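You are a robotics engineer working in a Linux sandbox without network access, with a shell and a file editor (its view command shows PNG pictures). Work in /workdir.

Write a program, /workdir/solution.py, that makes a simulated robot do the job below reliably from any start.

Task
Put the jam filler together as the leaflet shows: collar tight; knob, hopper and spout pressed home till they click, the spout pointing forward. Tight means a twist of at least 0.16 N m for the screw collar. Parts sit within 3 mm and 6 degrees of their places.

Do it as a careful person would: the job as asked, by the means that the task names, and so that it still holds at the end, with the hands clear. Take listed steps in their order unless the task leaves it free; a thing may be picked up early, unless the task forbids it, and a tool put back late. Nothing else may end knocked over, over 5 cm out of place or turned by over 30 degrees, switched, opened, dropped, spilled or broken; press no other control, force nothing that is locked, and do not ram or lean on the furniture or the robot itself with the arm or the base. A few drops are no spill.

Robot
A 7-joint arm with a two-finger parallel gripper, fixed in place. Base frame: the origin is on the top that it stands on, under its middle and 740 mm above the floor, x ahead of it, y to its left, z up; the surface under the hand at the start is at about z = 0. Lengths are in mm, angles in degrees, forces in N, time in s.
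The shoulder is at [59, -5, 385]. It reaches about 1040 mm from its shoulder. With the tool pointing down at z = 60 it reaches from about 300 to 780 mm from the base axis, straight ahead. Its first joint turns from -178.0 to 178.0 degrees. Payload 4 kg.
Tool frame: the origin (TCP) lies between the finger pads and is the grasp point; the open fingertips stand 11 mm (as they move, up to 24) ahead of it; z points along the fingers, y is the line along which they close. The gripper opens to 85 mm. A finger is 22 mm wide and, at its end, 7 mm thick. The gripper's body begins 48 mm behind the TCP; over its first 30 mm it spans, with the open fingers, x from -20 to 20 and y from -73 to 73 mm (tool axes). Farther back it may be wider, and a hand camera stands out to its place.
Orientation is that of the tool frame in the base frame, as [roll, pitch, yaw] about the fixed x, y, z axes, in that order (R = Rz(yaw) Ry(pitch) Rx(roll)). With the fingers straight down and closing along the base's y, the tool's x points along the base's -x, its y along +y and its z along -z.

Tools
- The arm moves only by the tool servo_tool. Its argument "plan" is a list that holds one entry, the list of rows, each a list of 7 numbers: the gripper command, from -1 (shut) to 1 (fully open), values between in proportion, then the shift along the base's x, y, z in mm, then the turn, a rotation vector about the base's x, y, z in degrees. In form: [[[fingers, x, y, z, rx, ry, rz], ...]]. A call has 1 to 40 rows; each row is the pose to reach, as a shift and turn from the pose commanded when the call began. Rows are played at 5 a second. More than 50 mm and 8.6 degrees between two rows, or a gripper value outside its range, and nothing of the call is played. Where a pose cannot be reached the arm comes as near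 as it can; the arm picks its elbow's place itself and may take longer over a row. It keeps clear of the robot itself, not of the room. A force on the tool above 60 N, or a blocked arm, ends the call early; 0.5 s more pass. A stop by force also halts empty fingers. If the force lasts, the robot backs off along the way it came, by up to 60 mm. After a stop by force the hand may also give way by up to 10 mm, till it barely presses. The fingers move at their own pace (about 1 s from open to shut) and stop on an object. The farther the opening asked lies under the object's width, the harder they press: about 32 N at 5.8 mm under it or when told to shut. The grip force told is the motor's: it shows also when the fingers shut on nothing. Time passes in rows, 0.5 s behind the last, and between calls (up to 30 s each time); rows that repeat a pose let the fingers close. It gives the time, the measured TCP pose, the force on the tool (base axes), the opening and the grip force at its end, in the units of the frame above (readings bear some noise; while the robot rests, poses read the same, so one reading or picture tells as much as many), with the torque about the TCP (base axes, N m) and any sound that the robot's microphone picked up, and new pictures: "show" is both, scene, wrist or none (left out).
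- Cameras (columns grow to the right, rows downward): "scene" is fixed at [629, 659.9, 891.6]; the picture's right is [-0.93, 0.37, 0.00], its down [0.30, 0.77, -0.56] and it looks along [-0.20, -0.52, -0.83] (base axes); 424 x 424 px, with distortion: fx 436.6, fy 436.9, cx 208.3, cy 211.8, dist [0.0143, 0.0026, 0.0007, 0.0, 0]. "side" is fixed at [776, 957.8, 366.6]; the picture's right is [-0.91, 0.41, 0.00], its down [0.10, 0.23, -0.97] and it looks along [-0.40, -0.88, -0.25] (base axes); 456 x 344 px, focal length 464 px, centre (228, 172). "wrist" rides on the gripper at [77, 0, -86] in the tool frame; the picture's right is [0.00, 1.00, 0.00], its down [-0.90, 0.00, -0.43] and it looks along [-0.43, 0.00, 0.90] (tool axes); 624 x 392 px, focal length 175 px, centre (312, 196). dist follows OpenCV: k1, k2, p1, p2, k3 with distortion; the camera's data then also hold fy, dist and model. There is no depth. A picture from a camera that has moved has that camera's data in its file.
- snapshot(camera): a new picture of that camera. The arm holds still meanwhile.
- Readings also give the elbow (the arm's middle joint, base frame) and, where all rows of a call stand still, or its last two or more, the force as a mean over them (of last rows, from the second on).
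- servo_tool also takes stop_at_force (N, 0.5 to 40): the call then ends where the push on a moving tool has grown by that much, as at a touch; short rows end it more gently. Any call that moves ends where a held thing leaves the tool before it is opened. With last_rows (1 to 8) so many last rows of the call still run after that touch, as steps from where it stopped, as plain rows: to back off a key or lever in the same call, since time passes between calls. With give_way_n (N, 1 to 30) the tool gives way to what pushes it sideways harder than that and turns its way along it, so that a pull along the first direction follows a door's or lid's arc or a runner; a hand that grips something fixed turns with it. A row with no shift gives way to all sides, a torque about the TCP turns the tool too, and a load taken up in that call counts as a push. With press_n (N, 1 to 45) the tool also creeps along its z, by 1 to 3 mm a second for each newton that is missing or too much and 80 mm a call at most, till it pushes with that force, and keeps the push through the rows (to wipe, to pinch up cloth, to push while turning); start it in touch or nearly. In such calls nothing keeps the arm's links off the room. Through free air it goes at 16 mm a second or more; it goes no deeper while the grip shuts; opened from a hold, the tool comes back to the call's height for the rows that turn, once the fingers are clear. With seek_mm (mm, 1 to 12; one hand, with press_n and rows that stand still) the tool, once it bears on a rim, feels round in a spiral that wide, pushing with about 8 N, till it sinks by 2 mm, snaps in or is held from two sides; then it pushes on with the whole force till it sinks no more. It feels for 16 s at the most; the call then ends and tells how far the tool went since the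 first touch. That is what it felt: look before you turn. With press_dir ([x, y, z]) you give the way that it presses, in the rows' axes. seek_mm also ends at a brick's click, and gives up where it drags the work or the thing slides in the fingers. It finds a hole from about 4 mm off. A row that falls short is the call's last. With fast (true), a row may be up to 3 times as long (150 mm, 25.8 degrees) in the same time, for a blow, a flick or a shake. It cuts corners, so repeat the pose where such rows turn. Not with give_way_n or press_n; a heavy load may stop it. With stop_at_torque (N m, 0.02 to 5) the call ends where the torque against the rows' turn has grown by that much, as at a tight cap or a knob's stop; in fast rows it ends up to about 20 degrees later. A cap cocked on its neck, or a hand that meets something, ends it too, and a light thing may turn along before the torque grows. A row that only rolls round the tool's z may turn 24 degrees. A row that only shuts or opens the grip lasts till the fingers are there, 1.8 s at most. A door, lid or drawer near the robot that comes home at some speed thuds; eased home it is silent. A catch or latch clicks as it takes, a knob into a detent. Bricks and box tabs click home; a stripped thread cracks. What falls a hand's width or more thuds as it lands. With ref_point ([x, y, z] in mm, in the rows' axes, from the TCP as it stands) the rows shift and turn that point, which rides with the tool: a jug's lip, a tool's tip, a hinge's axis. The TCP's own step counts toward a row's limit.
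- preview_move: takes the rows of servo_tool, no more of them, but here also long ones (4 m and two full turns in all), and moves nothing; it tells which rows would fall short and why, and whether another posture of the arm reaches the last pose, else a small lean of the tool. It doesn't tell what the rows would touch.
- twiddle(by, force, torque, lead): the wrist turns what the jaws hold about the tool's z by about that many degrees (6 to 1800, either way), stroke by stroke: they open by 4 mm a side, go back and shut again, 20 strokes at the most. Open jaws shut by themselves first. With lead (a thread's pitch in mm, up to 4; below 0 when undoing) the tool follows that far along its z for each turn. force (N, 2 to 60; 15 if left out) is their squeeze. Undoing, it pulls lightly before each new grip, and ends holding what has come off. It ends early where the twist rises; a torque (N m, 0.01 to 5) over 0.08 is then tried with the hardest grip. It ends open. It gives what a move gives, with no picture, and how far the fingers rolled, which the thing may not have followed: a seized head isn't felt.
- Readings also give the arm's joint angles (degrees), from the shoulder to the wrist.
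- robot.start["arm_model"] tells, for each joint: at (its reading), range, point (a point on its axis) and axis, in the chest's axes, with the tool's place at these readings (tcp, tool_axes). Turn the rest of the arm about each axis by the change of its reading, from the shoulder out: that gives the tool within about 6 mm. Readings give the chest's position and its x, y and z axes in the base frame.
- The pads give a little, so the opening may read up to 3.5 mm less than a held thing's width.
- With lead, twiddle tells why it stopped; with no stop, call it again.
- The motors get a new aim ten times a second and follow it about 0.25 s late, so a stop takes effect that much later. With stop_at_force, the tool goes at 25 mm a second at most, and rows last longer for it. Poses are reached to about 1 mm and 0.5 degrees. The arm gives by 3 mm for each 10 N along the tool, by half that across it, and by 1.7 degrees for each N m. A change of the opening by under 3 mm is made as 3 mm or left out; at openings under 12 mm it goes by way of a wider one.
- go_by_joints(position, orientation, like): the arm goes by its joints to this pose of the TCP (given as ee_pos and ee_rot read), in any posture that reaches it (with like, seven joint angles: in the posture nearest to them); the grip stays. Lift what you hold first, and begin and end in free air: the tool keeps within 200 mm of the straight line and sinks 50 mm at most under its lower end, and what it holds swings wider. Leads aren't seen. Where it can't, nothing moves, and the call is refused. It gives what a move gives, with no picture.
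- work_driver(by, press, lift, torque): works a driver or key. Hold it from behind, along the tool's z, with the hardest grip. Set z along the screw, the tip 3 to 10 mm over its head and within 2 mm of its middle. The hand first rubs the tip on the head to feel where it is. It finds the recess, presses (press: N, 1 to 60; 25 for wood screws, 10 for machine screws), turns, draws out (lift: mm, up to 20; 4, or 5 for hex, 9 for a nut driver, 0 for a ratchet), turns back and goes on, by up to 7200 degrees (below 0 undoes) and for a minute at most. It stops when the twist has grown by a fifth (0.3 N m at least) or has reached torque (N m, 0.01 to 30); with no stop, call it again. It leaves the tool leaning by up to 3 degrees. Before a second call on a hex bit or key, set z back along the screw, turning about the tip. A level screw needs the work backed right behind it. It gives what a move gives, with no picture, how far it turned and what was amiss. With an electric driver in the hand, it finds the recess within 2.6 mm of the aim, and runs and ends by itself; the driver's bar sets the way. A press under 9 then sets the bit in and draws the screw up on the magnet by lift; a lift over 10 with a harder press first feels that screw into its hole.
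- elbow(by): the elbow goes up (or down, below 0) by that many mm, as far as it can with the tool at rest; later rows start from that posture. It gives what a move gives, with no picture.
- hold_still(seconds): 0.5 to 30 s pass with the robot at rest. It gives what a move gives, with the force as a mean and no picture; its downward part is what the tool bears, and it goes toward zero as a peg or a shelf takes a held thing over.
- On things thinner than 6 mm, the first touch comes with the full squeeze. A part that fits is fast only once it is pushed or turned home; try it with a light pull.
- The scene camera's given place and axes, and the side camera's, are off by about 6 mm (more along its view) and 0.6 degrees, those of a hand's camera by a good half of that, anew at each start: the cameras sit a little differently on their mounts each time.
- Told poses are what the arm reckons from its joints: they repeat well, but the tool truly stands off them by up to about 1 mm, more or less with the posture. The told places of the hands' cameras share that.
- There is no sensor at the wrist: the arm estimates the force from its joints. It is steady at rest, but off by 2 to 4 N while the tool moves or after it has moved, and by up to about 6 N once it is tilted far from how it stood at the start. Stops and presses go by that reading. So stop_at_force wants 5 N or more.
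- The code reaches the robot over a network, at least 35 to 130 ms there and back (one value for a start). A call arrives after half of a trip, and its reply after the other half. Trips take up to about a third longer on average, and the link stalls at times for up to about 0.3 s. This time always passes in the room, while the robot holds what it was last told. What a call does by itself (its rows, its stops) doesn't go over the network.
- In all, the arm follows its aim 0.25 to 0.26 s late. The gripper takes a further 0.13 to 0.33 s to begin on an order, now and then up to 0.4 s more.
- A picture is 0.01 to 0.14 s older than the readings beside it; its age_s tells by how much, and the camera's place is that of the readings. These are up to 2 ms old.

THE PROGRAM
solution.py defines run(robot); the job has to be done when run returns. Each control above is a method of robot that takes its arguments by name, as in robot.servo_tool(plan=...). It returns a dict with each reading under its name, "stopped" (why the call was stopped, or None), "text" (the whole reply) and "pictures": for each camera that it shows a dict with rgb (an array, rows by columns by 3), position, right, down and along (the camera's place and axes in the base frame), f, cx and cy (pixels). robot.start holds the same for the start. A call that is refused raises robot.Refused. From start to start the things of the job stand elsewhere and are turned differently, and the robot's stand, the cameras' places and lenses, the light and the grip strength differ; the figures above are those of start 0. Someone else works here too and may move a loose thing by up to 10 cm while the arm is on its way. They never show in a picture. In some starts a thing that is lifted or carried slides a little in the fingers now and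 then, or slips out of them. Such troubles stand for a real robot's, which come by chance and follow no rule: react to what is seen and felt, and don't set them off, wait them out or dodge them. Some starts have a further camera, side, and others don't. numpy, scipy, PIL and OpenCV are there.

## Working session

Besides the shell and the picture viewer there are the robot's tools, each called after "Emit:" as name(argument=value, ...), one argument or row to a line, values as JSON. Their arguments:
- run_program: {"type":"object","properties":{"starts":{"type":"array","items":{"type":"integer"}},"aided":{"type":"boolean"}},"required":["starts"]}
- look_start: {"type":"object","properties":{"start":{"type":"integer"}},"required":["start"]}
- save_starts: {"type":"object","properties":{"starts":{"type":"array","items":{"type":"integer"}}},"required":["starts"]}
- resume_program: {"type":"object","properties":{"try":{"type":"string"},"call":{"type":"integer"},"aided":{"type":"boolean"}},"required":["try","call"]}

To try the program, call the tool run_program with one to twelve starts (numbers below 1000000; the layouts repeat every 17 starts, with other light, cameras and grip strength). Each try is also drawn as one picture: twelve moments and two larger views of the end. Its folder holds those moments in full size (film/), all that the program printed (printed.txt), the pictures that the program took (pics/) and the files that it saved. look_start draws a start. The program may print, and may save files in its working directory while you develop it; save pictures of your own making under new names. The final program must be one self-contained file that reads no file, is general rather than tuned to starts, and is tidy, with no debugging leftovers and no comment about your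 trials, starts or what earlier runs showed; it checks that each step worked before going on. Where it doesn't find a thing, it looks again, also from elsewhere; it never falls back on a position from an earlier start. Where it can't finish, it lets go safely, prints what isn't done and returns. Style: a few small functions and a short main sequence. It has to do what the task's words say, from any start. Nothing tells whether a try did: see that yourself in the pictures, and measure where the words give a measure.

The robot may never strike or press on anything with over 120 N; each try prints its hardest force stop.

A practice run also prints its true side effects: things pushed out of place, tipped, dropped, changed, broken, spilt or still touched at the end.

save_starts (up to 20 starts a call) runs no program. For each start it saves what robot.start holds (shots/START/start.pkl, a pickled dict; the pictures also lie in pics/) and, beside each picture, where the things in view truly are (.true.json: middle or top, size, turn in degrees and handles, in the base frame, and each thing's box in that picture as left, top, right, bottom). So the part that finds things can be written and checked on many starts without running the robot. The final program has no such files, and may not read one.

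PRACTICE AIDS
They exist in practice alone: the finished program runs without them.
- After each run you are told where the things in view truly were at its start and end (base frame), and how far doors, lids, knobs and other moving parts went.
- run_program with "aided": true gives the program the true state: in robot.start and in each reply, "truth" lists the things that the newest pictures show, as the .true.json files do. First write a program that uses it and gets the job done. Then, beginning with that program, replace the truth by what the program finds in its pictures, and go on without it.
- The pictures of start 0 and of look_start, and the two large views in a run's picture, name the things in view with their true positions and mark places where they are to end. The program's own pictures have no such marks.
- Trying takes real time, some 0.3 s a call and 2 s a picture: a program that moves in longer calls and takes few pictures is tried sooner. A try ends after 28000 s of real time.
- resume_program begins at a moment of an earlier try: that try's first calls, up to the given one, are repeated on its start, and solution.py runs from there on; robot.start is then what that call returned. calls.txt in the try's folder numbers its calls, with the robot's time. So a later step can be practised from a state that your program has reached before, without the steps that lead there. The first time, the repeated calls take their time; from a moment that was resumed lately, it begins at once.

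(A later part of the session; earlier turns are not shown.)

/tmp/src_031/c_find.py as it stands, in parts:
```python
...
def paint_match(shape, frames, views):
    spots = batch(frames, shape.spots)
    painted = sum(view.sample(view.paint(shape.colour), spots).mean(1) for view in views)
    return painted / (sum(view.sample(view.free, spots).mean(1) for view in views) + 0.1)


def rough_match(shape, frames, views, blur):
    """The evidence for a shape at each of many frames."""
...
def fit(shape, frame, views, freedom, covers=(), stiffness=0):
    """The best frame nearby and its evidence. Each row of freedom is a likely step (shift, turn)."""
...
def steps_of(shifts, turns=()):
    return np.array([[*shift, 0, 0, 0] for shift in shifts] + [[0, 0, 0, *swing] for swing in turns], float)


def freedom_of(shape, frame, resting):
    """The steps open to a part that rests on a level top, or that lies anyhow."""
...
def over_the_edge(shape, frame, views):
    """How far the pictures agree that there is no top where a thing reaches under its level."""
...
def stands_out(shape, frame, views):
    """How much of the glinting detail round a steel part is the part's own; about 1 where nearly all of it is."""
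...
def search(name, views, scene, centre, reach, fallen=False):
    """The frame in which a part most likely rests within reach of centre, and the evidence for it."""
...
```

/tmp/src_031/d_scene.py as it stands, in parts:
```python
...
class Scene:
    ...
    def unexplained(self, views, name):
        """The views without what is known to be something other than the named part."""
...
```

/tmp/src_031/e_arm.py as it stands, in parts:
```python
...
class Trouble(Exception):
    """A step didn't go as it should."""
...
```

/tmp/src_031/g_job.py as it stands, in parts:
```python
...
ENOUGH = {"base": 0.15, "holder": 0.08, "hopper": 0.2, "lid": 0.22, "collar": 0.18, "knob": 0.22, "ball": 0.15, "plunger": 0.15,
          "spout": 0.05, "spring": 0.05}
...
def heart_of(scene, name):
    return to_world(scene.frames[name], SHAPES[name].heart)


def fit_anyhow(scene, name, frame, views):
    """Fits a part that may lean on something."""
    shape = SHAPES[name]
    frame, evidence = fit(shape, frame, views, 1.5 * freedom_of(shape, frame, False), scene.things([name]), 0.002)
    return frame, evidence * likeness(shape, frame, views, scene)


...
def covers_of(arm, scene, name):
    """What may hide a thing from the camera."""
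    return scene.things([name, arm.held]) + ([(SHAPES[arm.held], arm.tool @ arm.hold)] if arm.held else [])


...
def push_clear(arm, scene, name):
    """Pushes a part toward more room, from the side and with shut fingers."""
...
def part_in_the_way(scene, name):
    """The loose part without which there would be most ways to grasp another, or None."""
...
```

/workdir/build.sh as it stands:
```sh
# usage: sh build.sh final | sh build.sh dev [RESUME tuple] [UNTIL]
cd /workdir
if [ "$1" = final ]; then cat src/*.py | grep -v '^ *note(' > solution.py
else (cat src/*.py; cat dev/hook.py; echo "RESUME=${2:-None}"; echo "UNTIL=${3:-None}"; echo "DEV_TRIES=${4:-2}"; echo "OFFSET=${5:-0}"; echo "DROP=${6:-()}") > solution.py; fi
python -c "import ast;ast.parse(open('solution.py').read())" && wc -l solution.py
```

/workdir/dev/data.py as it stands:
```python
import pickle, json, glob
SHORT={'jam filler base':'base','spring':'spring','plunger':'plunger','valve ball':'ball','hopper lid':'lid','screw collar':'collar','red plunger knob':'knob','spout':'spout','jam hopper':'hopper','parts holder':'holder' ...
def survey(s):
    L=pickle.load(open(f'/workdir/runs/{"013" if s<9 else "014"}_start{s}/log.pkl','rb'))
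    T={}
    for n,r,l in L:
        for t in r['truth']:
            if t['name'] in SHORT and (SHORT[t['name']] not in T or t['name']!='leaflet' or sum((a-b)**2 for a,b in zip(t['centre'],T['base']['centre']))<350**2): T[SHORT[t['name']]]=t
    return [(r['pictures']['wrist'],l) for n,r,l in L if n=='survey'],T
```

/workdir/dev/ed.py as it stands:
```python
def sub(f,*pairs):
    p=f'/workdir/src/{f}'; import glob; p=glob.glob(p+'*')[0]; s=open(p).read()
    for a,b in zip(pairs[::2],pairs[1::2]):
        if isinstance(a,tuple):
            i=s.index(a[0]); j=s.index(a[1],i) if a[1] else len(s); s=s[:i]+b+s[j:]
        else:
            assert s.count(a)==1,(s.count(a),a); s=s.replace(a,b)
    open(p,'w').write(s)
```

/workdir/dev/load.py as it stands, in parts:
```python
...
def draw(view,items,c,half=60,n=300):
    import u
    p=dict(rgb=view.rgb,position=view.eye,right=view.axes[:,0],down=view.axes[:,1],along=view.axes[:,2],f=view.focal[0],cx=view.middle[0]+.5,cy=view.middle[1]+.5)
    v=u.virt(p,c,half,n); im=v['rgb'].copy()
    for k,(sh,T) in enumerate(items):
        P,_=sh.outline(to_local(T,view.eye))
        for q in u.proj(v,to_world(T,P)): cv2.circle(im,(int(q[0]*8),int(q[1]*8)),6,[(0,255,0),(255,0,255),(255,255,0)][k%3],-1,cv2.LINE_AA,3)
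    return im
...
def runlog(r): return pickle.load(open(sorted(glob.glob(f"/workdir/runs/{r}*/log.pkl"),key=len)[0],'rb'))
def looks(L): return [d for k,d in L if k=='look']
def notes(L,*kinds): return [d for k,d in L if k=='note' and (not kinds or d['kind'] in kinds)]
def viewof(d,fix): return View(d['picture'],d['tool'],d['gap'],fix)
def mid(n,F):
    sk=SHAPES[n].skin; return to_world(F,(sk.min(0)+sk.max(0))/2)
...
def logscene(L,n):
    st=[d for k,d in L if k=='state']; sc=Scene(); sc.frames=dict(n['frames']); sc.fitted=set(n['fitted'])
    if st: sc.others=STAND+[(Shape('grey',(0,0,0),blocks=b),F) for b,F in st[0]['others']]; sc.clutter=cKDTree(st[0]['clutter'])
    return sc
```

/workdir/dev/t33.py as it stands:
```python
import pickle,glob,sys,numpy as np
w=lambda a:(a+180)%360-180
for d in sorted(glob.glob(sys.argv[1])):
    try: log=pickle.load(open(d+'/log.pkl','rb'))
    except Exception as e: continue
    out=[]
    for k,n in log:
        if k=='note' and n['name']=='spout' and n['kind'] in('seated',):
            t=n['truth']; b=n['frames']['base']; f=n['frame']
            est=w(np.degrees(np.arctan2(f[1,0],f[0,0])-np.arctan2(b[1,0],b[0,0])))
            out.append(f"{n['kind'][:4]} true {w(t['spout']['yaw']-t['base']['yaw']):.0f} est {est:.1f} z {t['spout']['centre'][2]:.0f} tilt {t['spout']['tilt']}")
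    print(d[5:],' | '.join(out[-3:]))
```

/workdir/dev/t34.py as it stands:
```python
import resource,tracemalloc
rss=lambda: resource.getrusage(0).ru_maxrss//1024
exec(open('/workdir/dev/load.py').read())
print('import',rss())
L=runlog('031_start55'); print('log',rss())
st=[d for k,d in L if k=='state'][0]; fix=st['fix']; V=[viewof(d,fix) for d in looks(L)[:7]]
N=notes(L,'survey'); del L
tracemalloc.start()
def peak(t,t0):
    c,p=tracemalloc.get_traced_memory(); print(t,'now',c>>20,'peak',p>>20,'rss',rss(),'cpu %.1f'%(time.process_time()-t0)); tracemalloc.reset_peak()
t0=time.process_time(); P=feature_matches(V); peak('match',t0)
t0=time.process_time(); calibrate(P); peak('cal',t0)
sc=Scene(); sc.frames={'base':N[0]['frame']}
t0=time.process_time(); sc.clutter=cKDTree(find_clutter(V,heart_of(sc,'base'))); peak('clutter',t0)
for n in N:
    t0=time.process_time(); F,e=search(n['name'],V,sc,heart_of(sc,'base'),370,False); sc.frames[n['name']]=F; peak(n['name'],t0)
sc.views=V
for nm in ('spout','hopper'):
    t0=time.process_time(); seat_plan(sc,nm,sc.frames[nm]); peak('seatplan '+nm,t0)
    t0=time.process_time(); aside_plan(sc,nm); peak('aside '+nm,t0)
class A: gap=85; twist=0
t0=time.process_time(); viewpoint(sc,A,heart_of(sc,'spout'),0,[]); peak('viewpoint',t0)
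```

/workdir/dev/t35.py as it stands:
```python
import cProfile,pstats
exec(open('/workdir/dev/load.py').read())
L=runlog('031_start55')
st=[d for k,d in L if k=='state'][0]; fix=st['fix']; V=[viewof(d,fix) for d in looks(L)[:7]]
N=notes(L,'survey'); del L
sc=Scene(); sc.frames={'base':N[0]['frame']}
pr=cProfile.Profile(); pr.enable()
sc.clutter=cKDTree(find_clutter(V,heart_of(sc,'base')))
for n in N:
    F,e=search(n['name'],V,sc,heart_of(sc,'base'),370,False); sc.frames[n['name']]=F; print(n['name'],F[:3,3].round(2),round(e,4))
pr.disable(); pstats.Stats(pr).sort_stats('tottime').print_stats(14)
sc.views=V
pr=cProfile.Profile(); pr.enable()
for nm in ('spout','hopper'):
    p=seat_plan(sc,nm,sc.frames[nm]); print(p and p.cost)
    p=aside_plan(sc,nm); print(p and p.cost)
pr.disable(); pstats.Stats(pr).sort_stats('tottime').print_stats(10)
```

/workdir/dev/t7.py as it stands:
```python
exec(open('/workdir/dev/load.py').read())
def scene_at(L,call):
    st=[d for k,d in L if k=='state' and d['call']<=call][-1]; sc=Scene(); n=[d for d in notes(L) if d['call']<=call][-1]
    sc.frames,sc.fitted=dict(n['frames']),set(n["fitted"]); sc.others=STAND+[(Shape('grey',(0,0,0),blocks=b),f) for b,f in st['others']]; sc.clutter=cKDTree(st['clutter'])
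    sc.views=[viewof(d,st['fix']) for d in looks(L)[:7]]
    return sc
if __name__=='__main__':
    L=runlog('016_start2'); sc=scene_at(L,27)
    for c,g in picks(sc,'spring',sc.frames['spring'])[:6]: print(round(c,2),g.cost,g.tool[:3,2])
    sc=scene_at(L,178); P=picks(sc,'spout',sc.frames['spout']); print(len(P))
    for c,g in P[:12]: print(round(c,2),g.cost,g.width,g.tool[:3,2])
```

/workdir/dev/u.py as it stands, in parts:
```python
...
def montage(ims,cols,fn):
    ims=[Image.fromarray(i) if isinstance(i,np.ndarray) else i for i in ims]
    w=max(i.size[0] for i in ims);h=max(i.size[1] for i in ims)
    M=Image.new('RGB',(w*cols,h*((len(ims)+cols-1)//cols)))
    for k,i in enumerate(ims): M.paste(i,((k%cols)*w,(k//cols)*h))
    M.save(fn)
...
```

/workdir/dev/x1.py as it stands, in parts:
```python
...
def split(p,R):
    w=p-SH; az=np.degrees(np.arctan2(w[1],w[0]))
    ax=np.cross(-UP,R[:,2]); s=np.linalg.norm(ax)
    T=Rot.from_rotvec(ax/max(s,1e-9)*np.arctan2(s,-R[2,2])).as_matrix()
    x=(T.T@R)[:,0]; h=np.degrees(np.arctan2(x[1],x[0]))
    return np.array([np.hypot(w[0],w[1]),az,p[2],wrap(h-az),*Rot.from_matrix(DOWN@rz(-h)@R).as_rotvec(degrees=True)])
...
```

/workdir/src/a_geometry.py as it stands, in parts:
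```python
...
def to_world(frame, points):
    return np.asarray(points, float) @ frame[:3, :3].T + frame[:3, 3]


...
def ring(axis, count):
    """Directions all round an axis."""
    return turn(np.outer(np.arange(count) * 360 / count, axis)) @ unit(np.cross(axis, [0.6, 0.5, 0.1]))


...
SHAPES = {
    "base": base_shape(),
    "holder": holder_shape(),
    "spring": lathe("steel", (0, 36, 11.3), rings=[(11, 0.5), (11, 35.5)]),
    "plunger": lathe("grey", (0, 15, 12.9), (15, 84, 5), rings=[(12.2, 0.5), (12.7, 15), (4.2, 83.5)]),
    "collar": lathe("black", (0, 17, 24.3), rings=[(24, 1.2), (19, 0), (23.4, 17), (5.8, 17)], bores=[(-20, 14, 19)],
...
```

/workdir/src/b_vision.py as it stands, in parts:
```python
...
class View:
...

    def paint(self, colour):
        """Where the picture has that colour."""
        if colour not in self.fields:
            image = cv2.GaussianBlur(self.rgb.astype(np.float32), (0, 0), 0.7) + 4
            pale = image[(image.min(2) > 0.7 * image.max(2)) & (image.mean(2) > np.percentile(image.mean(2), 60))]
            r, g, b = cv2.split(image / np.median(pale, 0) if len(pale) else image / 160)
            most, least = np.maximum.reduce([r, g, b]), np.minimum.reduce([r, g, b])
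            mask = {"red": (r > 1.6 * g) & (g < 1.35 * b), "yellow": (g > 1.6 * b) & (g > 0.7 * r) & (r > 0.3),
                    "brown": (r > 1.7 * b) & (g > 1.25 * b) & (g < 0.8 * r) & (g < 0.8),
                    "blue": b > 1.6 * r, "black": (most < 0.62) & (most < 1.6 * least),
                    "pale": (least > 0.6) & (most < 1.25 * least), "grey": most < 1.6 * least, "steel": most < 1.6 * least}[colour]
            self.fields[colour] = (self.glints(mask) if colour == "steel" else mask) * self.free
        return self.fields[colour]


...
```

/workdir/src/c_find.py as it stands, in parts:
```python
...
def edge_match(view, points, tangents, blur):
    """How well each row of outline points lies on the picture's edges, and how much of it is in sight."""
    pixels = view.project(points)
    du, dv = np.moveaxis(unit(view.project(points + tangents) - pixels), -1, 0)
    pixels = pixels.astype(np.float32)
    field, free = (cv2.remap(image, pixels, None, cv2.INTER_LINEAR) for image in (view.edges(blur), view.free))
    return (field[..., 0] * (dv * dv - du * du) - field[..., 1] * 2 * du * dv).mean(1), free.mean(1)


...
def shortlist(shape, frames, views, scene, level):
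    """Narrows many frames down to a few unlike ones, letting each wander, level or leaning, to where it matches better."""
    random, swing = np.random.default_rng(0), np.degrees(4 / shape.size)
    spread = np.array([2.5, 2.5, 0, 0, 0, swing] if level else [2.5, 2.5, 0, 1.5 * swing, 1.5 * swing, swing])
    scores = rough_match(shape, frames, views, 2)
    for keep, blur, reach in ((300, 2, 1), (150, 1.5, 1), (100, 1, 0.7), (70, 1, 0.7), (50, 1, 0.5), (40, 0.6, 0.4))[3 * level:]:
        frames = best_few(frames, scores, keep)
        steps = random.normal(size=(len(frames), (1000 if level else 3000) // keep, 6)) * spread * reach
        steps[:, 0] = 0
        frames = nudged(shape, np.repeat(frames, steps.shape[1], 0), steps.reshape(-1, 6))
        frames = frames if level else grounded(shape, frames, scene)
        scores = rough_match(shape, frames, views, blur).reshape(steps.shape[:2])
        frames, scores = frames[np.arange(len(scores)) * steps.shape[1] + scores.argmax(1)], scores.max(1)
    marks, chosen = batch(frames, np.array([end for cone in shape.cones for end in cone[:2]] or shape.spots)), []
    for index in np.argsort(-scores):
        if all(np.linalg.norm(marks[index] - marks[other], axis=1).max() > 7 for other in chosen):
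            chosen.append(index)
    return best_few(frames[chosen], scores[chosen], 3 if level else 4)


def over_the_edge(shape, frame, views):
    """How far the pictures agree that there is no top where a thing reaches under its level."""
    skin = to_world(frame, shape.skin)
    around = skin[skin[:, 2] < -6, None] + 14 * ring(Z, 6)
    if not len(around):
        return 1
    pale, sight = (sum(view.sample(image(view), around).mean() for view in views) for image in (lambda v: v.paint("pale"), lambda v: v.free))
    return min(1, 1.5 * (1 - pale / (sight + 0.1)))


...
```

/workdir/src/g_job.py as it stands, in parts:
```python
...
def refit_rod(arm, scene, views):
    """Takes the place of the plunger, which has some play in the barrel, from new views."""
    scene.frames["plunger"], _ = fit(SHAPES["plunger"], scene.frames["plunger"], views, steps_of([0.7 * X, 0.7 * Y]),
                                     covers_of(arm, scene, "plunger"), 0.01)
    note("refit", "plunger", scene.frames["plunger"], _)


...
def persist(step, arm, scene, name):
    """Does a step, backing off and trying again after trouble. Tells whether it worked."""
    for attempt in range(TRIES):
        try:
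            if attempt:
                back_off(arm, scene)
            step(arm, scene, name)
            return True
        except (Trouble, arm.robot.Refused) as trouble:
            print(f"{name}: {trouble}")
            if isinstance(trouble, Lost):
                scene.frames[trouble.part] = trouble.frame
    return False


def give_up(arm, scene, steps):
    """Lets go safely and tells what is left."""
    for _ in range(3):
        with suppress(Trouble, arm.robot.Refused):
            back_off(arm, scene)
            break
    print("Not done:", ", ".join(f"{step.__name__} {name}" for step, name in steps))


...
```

```bash
cd /workdir && python - <<'E'
exec(open('/workdir/dev/ed.py').read())
sub('b_','''    def paint(self, colour):
''','''    def glints(self, grey):
        """How much the grey spots of the picture differ from what is round them."""
        backdrop = cv2.medianBlur(self.rgb, 2 * int(2700 / max(self.eye[2], 150)) + 1)
        detail = abs(np.sqrt(self.rgb, dtype=np.float32) - np.sqrt(backdrop, dtype=np.float32)).mean(2)
        return np.clip(cv2.GaussianBlur(detail * grey, (0, 0), 1) - 0.2, 0, 0.8)

    def paint(self, colour):
''',
'''            pale = image[(image.min(2) > 0.7 * image.max(2)) & (image.mean(2) > np.percentile(image.mean(2), 60))]
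''','''            planes = np.array(cv2.split(image))
            pale = image[(planes.min(0) > 0.7 * planes.max(0)) & (planes.mean(0) > np.percentile(planes.mean(0), 60))]
''')
sub('c_','''    pixels = pixels.astype(np.float32)
''','',
'''    scores = rough_match(shape, frames, views, 2)
''','''    scores = np.concatenate([rough_match(shape, some, views, 2) for some in np.array_split(frames, len(frames) // 1000 + 1)])
''')
E
python dev/t35.py | grep -v '^$' | cut -c1-150;  python dev/t34.py
```

```text
base [575.96  91.85   0.  ] 0.3039
holder [686.25 237.55   0.  ] 0.2162
hopper [739.42 184.15  10.  ] 0.4739
lid [491.58 349.19   0.  ] 0.3921
collar [472.11 200.34   0.  ] 0.5159
knob [378.25 119.57   0.  ] 0.477
ball [619.65 373.75   0.  ] 0.439
plunger [623.87 -10.65   0.  ] 0.3064
spout [557.39 283.94   8.73] 0.1076
spring [414.99  13.96   0.  ] 0.1092
         11531451 function calls (11531419 primitive calls) in 42.113 seconds
   Ordered by: internal time
   List reduced from 329 to 14 due to restriction <14>
   ncalls  tottime  percall  cumtime  percall filename:lineno(function)
    96103    4.558    0.000    4.558    0.000 {method 'reduce' of 'numpy.ufunc' objects}
    20139    4.009    0.000    4.898    0.000 /workdir/src/b_vision.py:34(project)
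    17465    4.006    0.000    4.006    0.000 {remap}
     5626    3.812    0.001    6.990    0.001 /workdir/src/a_geometry.py:141(distance)
   207467    2.670    0.000    2.670    0.000 {built-in method numpy._core._multiarray_umath.c_einsum}
     5436    2.579    0.000    2.586    0.000 /workdir/src/c_find.py:5(batch)
      252    1.715    0.007   21.196    0.084 /workdir/src/c_find.py:24(rough_match)
   183322    1.349    0.000    3.276    0.000 /workdir/src/a_geometry.py:32(unit)
     4858    1.220    0.000    5.207    0.001 /workdir/src/b_vision.py:46(edges)
     4844    1.158    0.000   14.188    0.003 /workdir/src/c_find.py:10(edge_match)
     5626    1.075    0.000   14.705    0.003 /workdir/src/a_geometry.py:164(outline)
23.108125556167217
21.119676605224573
2.944963943559568
6.039275836822104
         27252955 function calls (27252947 primitive calls) in 44.588 seconds
   Ordered by: internal time
   List reduced from 219 to 10 due to restriction <10>
   ncalls  tottime  percall  cumtime  percall filename:lineno(function)
    92564   12.927    0.000   26.683    0.000 /workdir/src/a_geometry.py:141(distance)
     1410    3.634    0.003    9.257    0.007 /workdir/src/d_scene.py:51(clearance)
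  1374645    3.551    0.000    3.551    0.000 {method 'reduce' of 'numpy.ufunc' objects}
    38132    3.118    0.000   32.539    0.001 /workdir/src/a_geometry.py:154(clearance)
   520842    1.369    0.000    1.369    0.000 {built-in method numpy._core._multiarray_umath.c_einsum}
   169787    0.946    0.000    0.985    0.000 /workdir/src/a_geometry.py:66(to_world)
   520842    0.926    0.000    2.831    0.000 /workdir/src/a_geometry.py:28(squared)
import 99
log 163
match now 0 peak 7 rss 180 cpu 2.4
cal now 0 peak 1 rss 180 cpu 2.3
clutter now 13 peak 33 rss 180 cpu 0.6
base now 13 peak 84 rss 219 cpu 9.3
holder now 14 peak 84 rss 221 cpu 5.6
hopper now 14 peak 98 rss 235 cpu 6.4
lid now 14 peak 85 rss 235 cpu 5.2
collar now 15 peak 86 rss 235 cpu 3.9
knob now 15 peak 87 rss 235 cpu 4.2
ball now 15 peak 87 rss 235 cpu 2.9
plunger now 16 peak 99 rss 238 cpu 4.7
spout now 16 peak 118 rss 268 cpu 27.4
spring now 16 peak 88 rss 268 cpu 3.3
seatplan spout now 22 peak 57 rss 268 cpu 10.2
aside spout now 22 peak 58 rss 268 cpu 58.1
seatplan hopper now 23 peak 41 rss 268 cpu 2.9
aside hopper now 23 peak 41 rss 268 cpu 47.5
viewpoint now 23 peak 52 rss 268 cpu 0.6
```

```bash
cd /workdir && cat > dev/t36.py <<'E'
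import resource,tracemalloc
exec(open('/workdir/dev/t7.py').read().split("if __name__")[0])
L=runlog('030_start46'); sc=scene_at(L,218); del L
tracemalloc.start()
def peak(t,t0):
    c,p=tracemalloc.get_traced_memory(); print(t,'now',c>>20,'peak',p>>20,'cpu %.1f'%(time.process_time()-t0)); tracemalloc.reset_peak()
class A:
    def grip(s,x): raise Trouble('x')
def note(*a,**k): print(a[0],a[3],k)
t0=time.process_time()
with suppress(Trouble): push_clear(A(),sc,'spout')
peak('push',t0)
t0=time.process_time(); search('spout',sc.views,sc,heart_of(sc,'base'),520,True); peak('wide',t0)
t0=time.process_time(); search('hopper',sc.views,sc,heart_of(sc,'base'),520,True); peak('wide',t0)
t0=time.process_time(); part_in_the_way(sc,'spout'); peak('way',t0)
E
python dev/t36.py
```

```text
push -46.5622152297878 {'text': '[-75.  28.   0.] (2, 45, 0, 90, 15)'}
push now 6 peak 149 cpu 2.0
wide now 7 peak 109 cpu 25.8
wide now 7 peak 100 cpu 17.8
way now 13 peak 48 cpu 10.4
```

```bash
cd /workdir && grep -c "" /dev/null; grep -H "left the fingers" runs/0{23,24,25,27,28,30,31}*/trace.txt | cut -c6- | sed 's/.trace.txt//' ; ls -d runs/0{23,24,25,27,28,30,31}* | wc -l; grep -h "held" runs/03[01]*/trace.txt | awk '{print}' | python -c "
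import sys,re
for l in sys.stdin:
    m=re.search(r' d \[(.*?)\]',l); d=[float(x) for x in m.group(1).split()]
    if max(map(abs,d))>2.5: print(l.strip()[:140])
"
```

```text
0
023_start5:plunger: the plunger left the fingers
024_start0:knob: the knob left the fingers
025_start0:spout: the spout left the fingers
025_start16:spout: the spout left the fingers
025_start2:spout: the spout left the fingers
027_start0:spout: the spout left the fingers
027_start18:plunger: the plunger left the fingers
028_start29:spout: the spout left the fingers
030_start27:spout: the spout left the fingers
030_start27:hopper: the hopper left the fingers
030_start46:spout: the spout left the fingers
52
211 1147s held spout 0.40 err [-0.8  1.  -7.3] tilt 0/1 yaw 0.3 d [-1.  -1.1 -5.6] 22.8Traceback (most recent call last):
  File "<string>", line 4, in <module>
    m=re.search(r' d \[(.*?)\]',l); d=[float(x) for x in m.group(1).split()]
                                                         ^^^^^^^
AttributeError: 'NoneType' object has no attribute 'group'
```

```bash
cd /workdir && for s in 52 55 57 58 59 60 62 64 68 71 65; do echo "== $s: lowers $(grep -c ' lower ' runs/031_start$s/trace.txt) pushes $(grep -c ' push ' runs/031_start$s/trace.txt)"; grep "wider\|aside\|^[a-z]" runs/031_start$s/trace.txt | grep -v "put together" | cut -c1-130; done; python dev/t33.py 'runs/031*' | cut -c1-150; cat runs/031*/trace.txt | grep "seated\|close" | awk '{k=$3" "$4; if(!(k in m)||$5<m[k])m[k]=$5} END{for(k in m)print k,m[k]}' | sort
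```

```text
== 52: lowers 9 pushes 3
collar: the collar isn't where it was
104 1164s wider collar 0.52 err [-0.7  0.2 -0.5] tilt 0/0 
290 1874s aside hopper 12.39  width 5 rank 0.5 z 0.9
== 55: lowers 9 pushes 3
 29 1083s aside spout 21.09  width 23 rank 3.4 z 0.4
== 57: lowers 8 pushes 3
== 58: lowers 8 pushes 3
252 1948s aside hopper 12.90  width 5 rank 0.5 z 0.5
326 2286s wider base 0.19 err [-0.9  0.9 -0.1] tilt 0/0 yaw -0.4 
== 59: lowers 9 pushes 4
283 1840s aside hopper 12.46  width 5 rank 0.5 z 0.8
== 60: lowers 8 pushes 3
 29 1022s aside spout 28.85  width 14 rank 4.0 z 0.1
spring: the spring isn't where it was
 58 1142s wider spring 0.26 err [-1.1  1.2  0. ] tilt 0/0 
283 2096s aside hopper 12.36  width 5 rank 0.5 z 0.4
== 62: lowers 10 pushes 3
== 64: lowers 22 pushes 3
 29 935s wider spout 0.11 err [-1.4  1.  -0.3] tilt 91/90 yaw 0.9 
211 1631s wider spout 0.06 err [-0.1  1.3 -0.1] tilt 90/90 yaw -0.5 
215 1873s aside hopper 6.06  width 5 rank 0.0 z 0.1
234 1985s wider spout 0.07 err [13.1 -0.3 25.1] tilt 89/90 yaw -166.7 
234 2013s aside spout 32.67  width 14 rank 3.25 z 0.1
== 68: lowers 9 pushes 3
spring: the spring isn't where it was
 56 1050s wider spring 0.20 err [-0.   0.6  0. ] tilt 0/0 
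209 1859s aside spout 22.53  width 14 rank 3.25 z 0.4
== 71: lowers 11 pushes 3
 29 1018s aside spout 33.28  width 14 rank 3.25 z 0.3
214 1870s aside spout 21.84  width 23 rank 1.1999999999999997 z 0.8
== 65: lowers 9 pushes 3
 29 1006s aside spout 28.05  width 23 rank 3.4 z 0.3
336 2313s wider lid 0.43 err [-0.9 -1.1  0. ] tilt 0/0 
031_start52 seat true 31 est 32.3 z 74 tilt 4 | seat true -3 est -1.4 z 74 tilt 4 | seat true -2 est -1.6 z 74 tilt 0
031_start55 seat true -4 est -4.0 z 74 tilt 4 | seat true -1 est -0.3 z 74 tilt 4 | seat true 0 est 0.3 z 74 tilt 0
031_start57 seat true 29 est 29.7 z 75 tilt 3 | seat true -2 est -1.9 z 74 tilt 4 | seat true -3 est -3.3 z 74 tilt 0
031_start58 seat true -3 est -1.1 z 74 tilt 4 | seat true -2 est -0.0 z 74 tilt 0
031_start59 seat true 0 est 1.3 z 74 tilt 4 | seat true -1 est 0.1 z 74 tilt 0 | seat true -1 est 0.1 z 74 tilt 0
031_start60 seat true -2 est -1.7 z 74 tilt 4 | seat true -1 est -2.1 z 74 tilt 0
031_start62 seat true 17 est 16.2 z 74 tilt 4 | seat true 0 est 0.5 z 74 tilt 4 | seat true 1 est 0.8 z 74 tilt 0
031_start64 seat true -4 est -3.1 z 74 tilt 4 | seat true 0 est 1.4 z 74 tilt 4 | seat true 0 est 2.2 z 74 tilt 0
031_start65 seat true 14 est 13.2 z 74 tilt 4 | seat true 1 est 1.6 z 74 tilt 4 | seat true 2 est 2.0 z 74 tilt 0
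031_start68 seat true 1 est 1.9 z 75 tilt 3 | seat true 2 est 1.8 z 74 tilt 0
031_start71 seat true 7 est 7.2 z 74 tilt 4 | seat true 0 est 1.2 z 74 tilt 3 | seat true -1 est 0.3 z 74 tilt 0
close ball 0.44
close collar 0.07
close hopper 0.37
close knob 0.43
close lid 0.08
close plunger 0.23
close spout 0.06
close spring 0.00
seated ball 0.47
seated collar 0.44
seated hopper 0.37
seated knob 0.41
seated lid 0.37
seated plunger 0.21
seated spout 0.23
seated spring 0.21
```

```bash
cd /workdir && grep "spout\|^---\|\*" runs/031_start64/trace.txt | cut -c1-150 | head -70; sed -n '/install spout/,/install ball/p' runs/031_start59/trace.txt | cut -c1-150 | tail -22
```

```text
--- 0 survey base
 15 620s survey spout 0.10 err [0.9 2.6 0.9] tilt 88/90 yaw 1.1 
--- 23 lay_out spout
 29 851s close spout 0.11 err [-1.4  1.  -0.3] tilt 91/90 yaw 0.9 
 29 935s wider spout 0.11 err [-1.4  1.  -0.3] tilt 91/90 yaw 0.9 
--- 29 install spring
--- 57 install plunger
--- 87 install collar
--- 131 install knob
200      * ['heard: snap'] None [314.9, 462.6, 205.3] 0.0
--- 205 install spout
211 1603s close spout 0.06 err [-0.1  1.3 -0.1] tilt 90/90 yaw -0.4 
211 1631s wider spout 0.06 err [-0.1  1.3 -0.1] tilt 90/90 yaw -0.5 
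234 1961s close spout 0.07 err [13.1 -0.3 25.1] tilt 89/90 yaw -166.7 
234 1985s wider spout 0.07 err [13.1 -0.3 25.1] tilt 89/90 yaw -166.7 
234 2013s aside spout 32.67  width 14 rank 3.25 z 0.1
237 2046s hover spout 0.18 err [13.5  0.4 25.1] tilt 89/90 yaw -165.8 d [0.4 0.7 0. ] 
255 2116s close spout 0.16 err [1.6 1.  1.3] tilt 88/90 yaw -27.9 
261 2157s close spout 0.15 err [1.1 0.6 0.5] tilt 91/90 yaw 8.2 
261 2162s plan spout 24.59  tilt 53 width 23 rank 5.0
264 2176s hover spout 0.23 err [-0.1  1.1  0.5] tilt 91/90 yaw 9.1 d [-1.2  0.5 -0. ] 
274 2197s held spout 0.26 err [1.  1.2 0.4] tilt 0/2 yaw 0.7 d [-0.2  0.9 -0.2] 23.2
276 2203s held spout 0.26 err [0.6 1.4 0.1] tilt 0/1 yaw 0.7 d [-0.1 -0.1 -0.1] 23.2
281 2215s lower spout 9.73  True [-0.7 -0.5] [-1.7, 1.8, -1.3]
286 2223s lower spout 8.33  True [-0.2 -0.1] [-0.7, 0.1, 0.6]
291 2233s lower spout 10.63  True [ 0.3 -0.8] [-0.9, -1.2, 0.6]
296 2243s lower spout -3.77  False [-0.1  0.1] [0.2, 0.7, 3.2]
302 2265s seated spout 0.27 err [ 0.3  2.5 -0.2] tilt 2/3 yaw -0.4 d [0.4 0.1 0.7] paint 0.56
302 2268s turn spout 175.97  37 of 37
319 2324s seated spout 0.25 err [ 0.1  1.4 -0.5] tilt 4/4 yaw 1.5 d [-0.3 -1.4  0.3] paint 0.52
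325 2345s seated spout 0.30 err [-0.7  1.7 -1.5] tilt 4/4 yaw 0.6 d [-1.  -1.  -0.6] paint 0.52
325 2345s turn spout 0.00  2 of 2
343 2380s seated spout 0.28 err [-0.1  1.8 -0.4] tilt 3/4 yaw 1.1 d [-0.4 -1.4  0.5] paint 0.57
349      * ['heard: snap'] None [316.3, 412.3, 123.5] 0.0
349 2392s push spout 24.00  True [-1.3, 0.2, 23.6] [ -0.9   4.9 -10.5]
354 2405s seated spout 0.30 err [-0.7  1.1 -0.9] tilt 3/0 yaw 1.9 d [-0.1 -0.9  0.1] paint 0.60
--- 354 install ball
--- 382 install hopper
418      * ['heard: snap'] None [314.8, 543.0, 111.5] 0.0
--- 423 install lid
187 1460s hover spout 0.34 err [ 2.6  1.  -1.3] tilt 91/90 yaw -2.1 d [2.  0.1 0. ] 
194 1473s held spout 0.34 err [-0.8  0.2 -1.1] tilt 0/1 yaw -0.4 d [-0.4 -1.2  0.1] 22.8
194 1474s refit base 0.24 err [0.4 0.4 0.2] tilt 0/0 yaw -0.4 sight 0.41
196 1477s held spout 0.38 err [-0.3  0.2 -0.9] tilt 0/1 yaw 0.2 d [ 0.1 -0.1  0.1] 22.8
196 1478s refit base 0.37 err [0.4 0.3 0.3] tilt 0/0 yaw -0.4 sight 0.43
201 1484s lower spout 5.90  True [-0.5 -0.3] [0.3, -1.2, -1.4]
206 1488s lower spout -5.50  False [-0.2  0.5] [-0.1, -1.9, -1.1]
212 1505s refit base 0.40 err [0.5 0.3 0.3] tilt 0/0 yaw -0.4 sight 0.82
212 1507s seated spout 0.31 err [ 0.1  1.6 -1.9] tilt 3/3 yaw -0.3 d [-0.2  0.3 -0.7] paint 0.56
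212 1509s turn spout -6.91  3 of 3
215 1514s refit base 0.36 err [0.7 0.1 0.2] tilt 0/0 yaw -0.4 sight 0.55
230 1543s refit base 0.40 err [0.5 0.3 0.3] tilt 0/0 yaw -0.4 sight 1.16
230 1544s seated spout 0.35 err [ 0.1  0.7 -1.3] tilt 2/4 yaw 0.9 d [-0.3  1.2 -1.1] paint 0.62
233 1552s refit base 0.41 err [0.3 0.3 0.3] tilt 0/0 yaw -0.4 sight 0.48
239 1561s push spout 24.00  False [-2.7, -3.8, 22.9] [ -2.3   1.5 -10.8]
240      * ['heard: snap'] None [333.5, 475.7, 122.7] 0.0
240 1564s push spout 26.00  True [-2.9, -3.9, 25.5] [ -1.2   3.1 -12. ]
245 1589s refit base 0.42 err [0.5 0.1 0.2] tilt 0/0 yaw -0.4 sight 0.75
245 1591s seated spout 0.34 err [-0.4  0.7 -4.7] tilt 4/0 yaw 0.7 d [-0.4 -0.9 -4.4] paint 0.62
251 1623s refit base 0.44 err [0.5 0.  0.2] tilt 0/0 yaw -0.4 sight 1.45
251 1624s seated spout 0.36 err [-0.2  1.2 -1.9] tilt 1/0 yaw 0.7 d [-0.2 -0.4 -1.6] paint 0.67
--- 251 install ball
```

```bash
cd /workdir && sed -n '/install knob/,/install spout/p' runs/031_start64/trace.txt | cut -c1-130; cat > dev/t37.py <<'E'
exec(open('/workdir/dev/load.py').read())
L=runlog('031_start64')
ims=[]
for n in notes(L,'close','hover'):
    if n['name']=='spout' and n['call'] in(211,234,237):
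        print(n['call'],n['kind'],n['frame'][:3,3],n['frame'][:3,:3].round(2).tolist(),n['truth']['spout'])
        for lk in [d for d in looks(L) if d['call']<=n['call']][-(3 if n['kind']=='close' else 1):]:
            ims.append(draw(viewof(lk,n['fix']),[(SHAPES['spout'],n['frame'])],to_world(n['frame'],[0,-10,35]),70,300))
montage(ims,4,'/tmp/m.png')
E
python dev/t37.py
```

```text
--- 131 install knob
135 1433s close knob 0.43 err [-0.3  3.1  0. ] tilt 0/0 
135 1435s plan knob 3.18  tilt 0 width 38 rank 0.0
138 1441s hover knob 0.48 err [-0.   2.7  0. ] tilt 0/0 d [ 0.3 -0.4  0. ] 
148 1453s held knob 0.42 err [-1.2  1.7 -0.7] tilt 0/0 d [ 0.2  0.  -0.1] 37.2
148 1454s refit base 0.48 err [-0.9  2.6 -0.4] tilt 0/0 yaw -0.3 sight 0.67
148 1454s refit plunger 0.31 err [-0.1  2.   1.5] tilt 0/0 
150 1457s held knob 0.37 err [-1.2  1.5 -0.5] tilt 0/0 d [ 0.1  0.1 -0.1] 37.2
150 1458s refit base 0.50 err [-0.9  2.7 -0.4] tilt 0/0 yaw -0.3 sight 0.64
150 1458s refit plunger 0.11 err [0.8 1.7 1.5] tilt 0/0 
155 1465s lower knob 11.78  True [0.5 0.5] [-1.0, 1.1, 0.0]
160 1469s lower knob 11.88  True [0.2 0.9] [-1.7, 0.5, 3.1]
165 1475s lower knob 11.78  True [0.5 0.7] [1.7, 1.5, 1.3]
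170 1480s lower knob 11.88  True [0.5 0.7] [-0.7, 0.6, 2.2]
175 1485s lower knob 11.98  True [0.9 0.9] [1.7, 0.1, 1.0]
180 1489s lower knob 11.88  True [0.8 0.6] [0.1, 1.0, 2.4]
185 1494s lower knob 1.18  False [0.  0.6] [-0.9, 0.6, 3.4]
191 1512s refit base 0.47 err [-1.   2.6 -0.4] tilt 0/0 yaw -0.3 sight 1.27
191 1512s seated knob 0.43 err [-1.   2.7 -0.8] tilt 0/0 d [ 0.4 -0.1  0.2] paint 0.95
194 1521s refit base 0.45 err [-1.1  2.6 -0.4] tilt 0/0 yaw -0.3 sight 0.55
200      * ['heard: snap'] None [314.9, 462.6, 205.3] 0.0
200 1530s push knob 24.00  True [-2.6, -4.9, 24.3] [-1.   0.4 -7.8]
205 1547s refit base 0.45 err [-1.   2.6 -0.4] tilt 0/0 yaw -0.3 sight 1.25
205 1547s seated knob 0.43 err [-0.4  2.9 -0.6] tilt 0/0 d [-0.  -0.8 -0.7] paint 0.95
--- 205 install spout
211 close [374.61 707.96  10.3 ] [[-0.85, -0.5, 0.16], [0.14, 0.08, 0.99], [-0.51, 0.86, 0.0]] {'name': 'spout', 'centre': [393.0, 733.0, -13.0], 'size': [20.0, 76.0, 58.0], 'yaw': 171.0, 'tilt': 90, 'foot_top_z': [-50.0, 25.0]}
234 close [375.1  708.08  10.05] [[0.07, -0.99, 0.15], [0.01, 0.15, 0.99], [-1.0, -0.07, 0.01]] {'name': 'spout', 'centre': [393.0, 733.0, -13.0], 'size': [20.0, 76.0, 58.0], 'yaw': 171.0, 'tilt': 90, 'foot_top_z': [-50.0, 25.0]}
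237 hover [375.88 708.29  10.04] [[0.07, -0.99, 0.13], [0.01, 0.13, 0.99], [-1.0, -0.07, 0.02]] {'name': 'spout', 'centre': [393.0, 733.0, -13.0], 'size': [20.0, 76.0, 58.0], 'yaw': 171.0, 'tilt': 90, 'foot_top_z': [-50.0, 25.0]}
```

View /tmp/m.png

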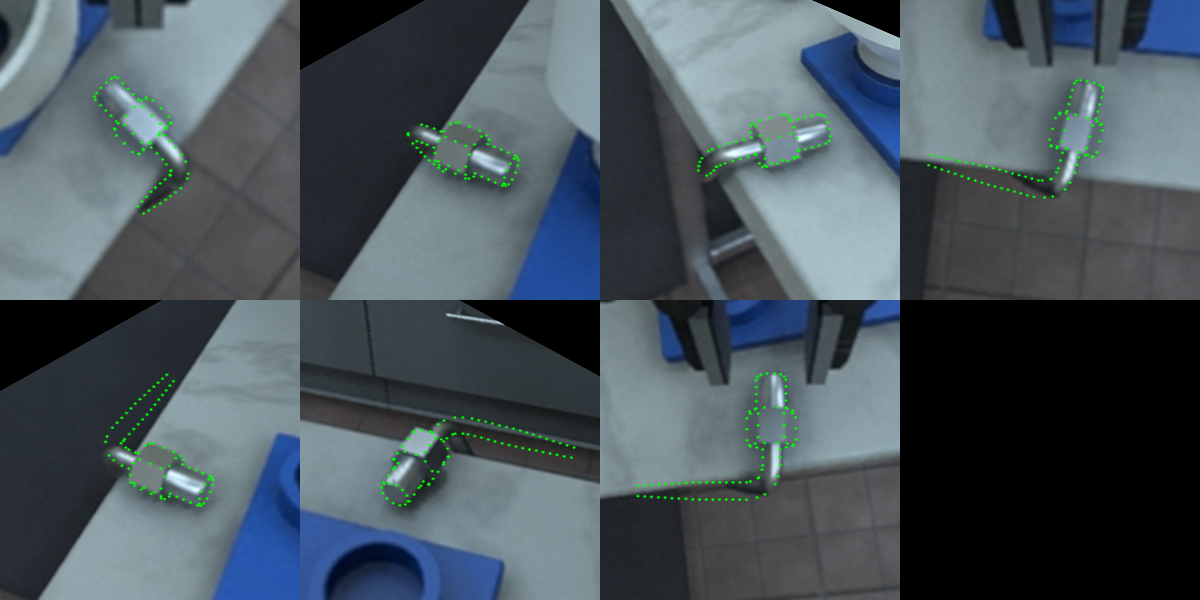

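```bash
cd /workdir && cat > dev/t37.py <<'E'
exec(open('/workdir/dev/load.py').read())
sh=SHAPES['spout']
def parts(F,V,sc):
    U=sc.unexplained(V,'spout'); F2,e=fit(sh,F,U,freedom_of(sh,F,False)/2)
    return f"edge {e:.2f} paint {paint_match(sh,F2[None],U)[0]:.2f} over {over_the_edge(sh,F2,U):.2f} out {stands_out(sh,F2,U):.2f}"
for r in ('031_start64','028_start13','027_start13'):
    L=runlog(r); good=None
    for n in notes(L,'close'):
        if n['name']=='spout' and n['truth']['spout']['centre'][2]<0:
            V=[viewof(d,n['fix']) for d in looks(L) if d['call']<=n['call']][-3:]; sc=logscene(L,n)
            good=n['frame'] if good is None else good
            print(r,n['call'],round(n['value'],3),'found:',parts(n['frame'],V,sc),'| first:',parts(good,V,sc), 'anyhow',round(fit_anyhow(sc,'spout',good,V)[1],3))
E
python dev/t37.py
```

```text
031_start64 29 0.107 found: edge 0.23 paint 0.64 over 0.95 out 0.79 | first: edge 0.23 paint 0.64 over 0.95 out 0.79 anyhow 0.101
031_start64 211 0.064 found: edge 0.21 paint 0.67 over 0.71 out 0.66 | first: edge 0.21 paint 0.67 over 0.71 out 0.66 anyhow 0.063
031_start64 234 0.067 found: edge 0.21 paint 0.48 over 1.00 out 0.66 | first: edge 0.22 paint 0.63 over 0.61 out 0.76 anyhow 0.061
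028_start13 29 0.101 found: edge 0.23 paint 0.64 over 0.90 out 0.78 | first: edge 0.23 paint 0.64 over 0.90 out 0.78 anyhow 0.099
028_start13 184 0.097 found: edge 0.23 paint 0.68 over 0.89 out 0.71 | first: edge 0.23 paint 0.68 over 0.89 out 0.71 anyhow 0.095
028_start13 209 0.069 found: edge 0.22 paint 0.52 over 1.00 out 0.60 | first: edge 0.23 paint 0.63 over 0.64 out 0.70 anyhow 0.065
027_start13 174 0.1 found: edge 0.23 paint 0.69 over 0.88 out 0.71 | first: edge 0.23 paint 0.69 over 0.88 out 0.71 anyhow 0.097
027_start13 199 0.064 found: edge 0.22 paint 0.62 over 0.64 out 0.72 | first: edge 0.22 paint 0.62 over 0.64 out 0.72 anyhow 0.063
```

```bash
cd /workdir && python - <<'E'
exec(open('/workdir/dev/ed.py').read())
sub('c_','''    around = skin[skin[:, 2] < -6, None] + 14 * ring(Z, 6)
''','''    around = skin[skin[:, 2] < -6, None] * [1, 1, 0] + 14 * ring(Z, 6)
''')
E
python dev/t37.py
```

```text
031_start64 29 0.107 found: edge 0.23 paint 0.64 over 0.93 out 0.79 | first: edge 0.23 paint 0.64 over 0.93 out 0.79 anyhow 0.098
031_start64 211 0.064 found: edge 0.21 paint 0.67 over 0.71 out 0.66 | first: edge 0.21 paint 0.67 over 0.71 out 0.66 anyhow 0.063
031_start64 234 0.067 found: edge 0.21 paint 0.48 over 1.00 out 0.66 | first: edge 0.22 paint 0.63 over 0.99 out 0.76 anyhow 0.1
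028_start13 29 0.101 found: edge 0.23 paint 0.64 over 0.96 out 0.78 | first: edge 0.23 paint 0.64 over 0.96 out 0.78 anyhow 0.106
028_start13 184 0.097 found: edge 0.23 paint 0.68 over 0.88 out 0.71 | first: edge 0.23 paint 0.68 over 0.88 out 0.71 anyhow 0.093
028_start13 209 0.069 found: edge 0.22 paint 0.52 over 1.00 out 0.60 | first: edge 0.23 paint 0.63 over 0.97 out 0.70 anyhow 0.099
027_start13 174 0.1 found: edge 0.23 paint 0.69 over 0.90 out 0.71 | first: edge 0.23 paint 0.69 over 0.90 out 0.71 anyhow 0.099
027_start13 199 0.064 found: edge 0.22 paint 0.62 over 0.98 out 0.72 | first: edge 0.22 paint 0.62 over 0.98 out 0.72 anyhow 0.096
```

```bash
cd /workdir && cat > dev/t38.py <<'E'
exec(open('/workdir/dev/load.py').read())
rows={}
for r in sorted(glob.glob('/workdir/runs/03[01]_*/log.pkl'))+sorted(glob.glob('/workdir/runs/02[78]_*/log.pkl')):
    L=pickle.load(open(r,'rb')); N=notes(L,'refit','held','lower')
    for i,n in enumerate(N):
        if n['kind']=='refit' and n['name']=='plunger':
            h=N[i-2]
            if h['kind']!='held': continue
            eh=mid(h['name'],h['frame'])-h['truth'][h['name']]['centre']; ep=mid('plunger',n['frame'])-n['truth']['plunger']['centre']
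            e0=mid('plunger',N[i-1]['frames']['plunger'])-n['truth']['plunger']['centre']
            second=i+1<len(N) and N[i+1]['kind']=='lower'
            rows.setdefault((h['name'],second),[]).append([n['value'],np.linalg.norm((ep-eh)[:2]),np.linalg.norm((e0-eh)[:2])])
for k,v in rows.items():
    v=np.array(v); print(k,len(v),'ev',np.percentile(v[:,0],[0,25,50,100]),'after',v[:,1].mean().round(2),v[:,1].max().round(2),'before',v[:,2].mean().round(2),v[:,2].max().round(2))
E
python dev/t38.py; cat runs/03[01]*/trace.txt | grep " lower " | awk '{print $4}' | sort | uniq -c
```

```text
('collar', False) 33 ev [0.12 0.16 0.21 0.34] after 1.16 2.27 before 1.1 1.86
('collar', True) 33 ev [0.02 0.14 0.19 0.37] after 1.02 2.42 before 0.9 1.97
('knob', False) 33 ev [0.14 0.23 0.26 0.44] after 1.09 2.31 before 1.29 2.5
('knob', True) 33 ev [0.05 0.11 0.15 0.28] after 1.25 3.28 before 1.04 2.48
     19 ball
     20 collar
     20 hopper
     30 knob
     25 lid
     19 plunger
     47 spout
     19 spring
```

```bash
cd /workdir && cat >> dev/t38.py <<'E'
v=np.concatenate([np.array(v) for v in rows.values()])
for a,b in ((0,.12),(.12,.16),(.16,.2),(.2,.25),(.25,1)):
    s=v[(v[:,0]>=a)&(v[:,0]<b)]; print(a,b,len(s),s[:,1:].mean(0),s[:,1:].max(0))
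E
python dev/t38.py | tail -5
```

```text
0 0.12 20 [1.14 0.85] [2.85 2.2 ]
0.12 0.16 25 [1.04 1.03] [2.42 2.49]
0.16 0.2 14 [1.25 1.22] [2.91 2.31]
0.2 0.25 32 [1.16 1.17] [3.28 2.48]
0.25 1 41 [1.11 1.12] [2.54 2.5 ]
```

```bash
cd /workdir && python - <<'E'
exec(open('/workdir/dev/ed.py').read())
sub('g_','''    scene.frames["plunger"], _ = fit(SHAPES["plunger"], scene.frames["plunger"], views, steps_of([0.7 * X, 0.7 * Y]),
                                     covers_of(arm, scene, "plunger"), 0.01)
    note("refit", "plunger", scene.frames["plunger"], _)
''','''    frame, evidence = fit(SHAPES["plunger"], scene.frames["plunger"], views, steps_of([0.7 * X, 0.7 * Y]),
                          covers_of(arm, scene, "plunger"), 0.01)
    note("refit", "plunger", frame, evidence)
    if evidence > ENOUGH["plunger"]:
        scene.frames["plunger"] = frame
''',
'''        except (Trouble, arm.robot.Refused) as trouble:''','''        except (Trouble, ValueError, arm.robot.Refused) as trouble:''',
'''        with suppress(Trouble, arm.robot.Refused):''','''        with suppress(Trouble, ValueError, arm.robot.Refused):''')
E
sh build.sh dev None None 10
```

```text
1690 solution.py
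```

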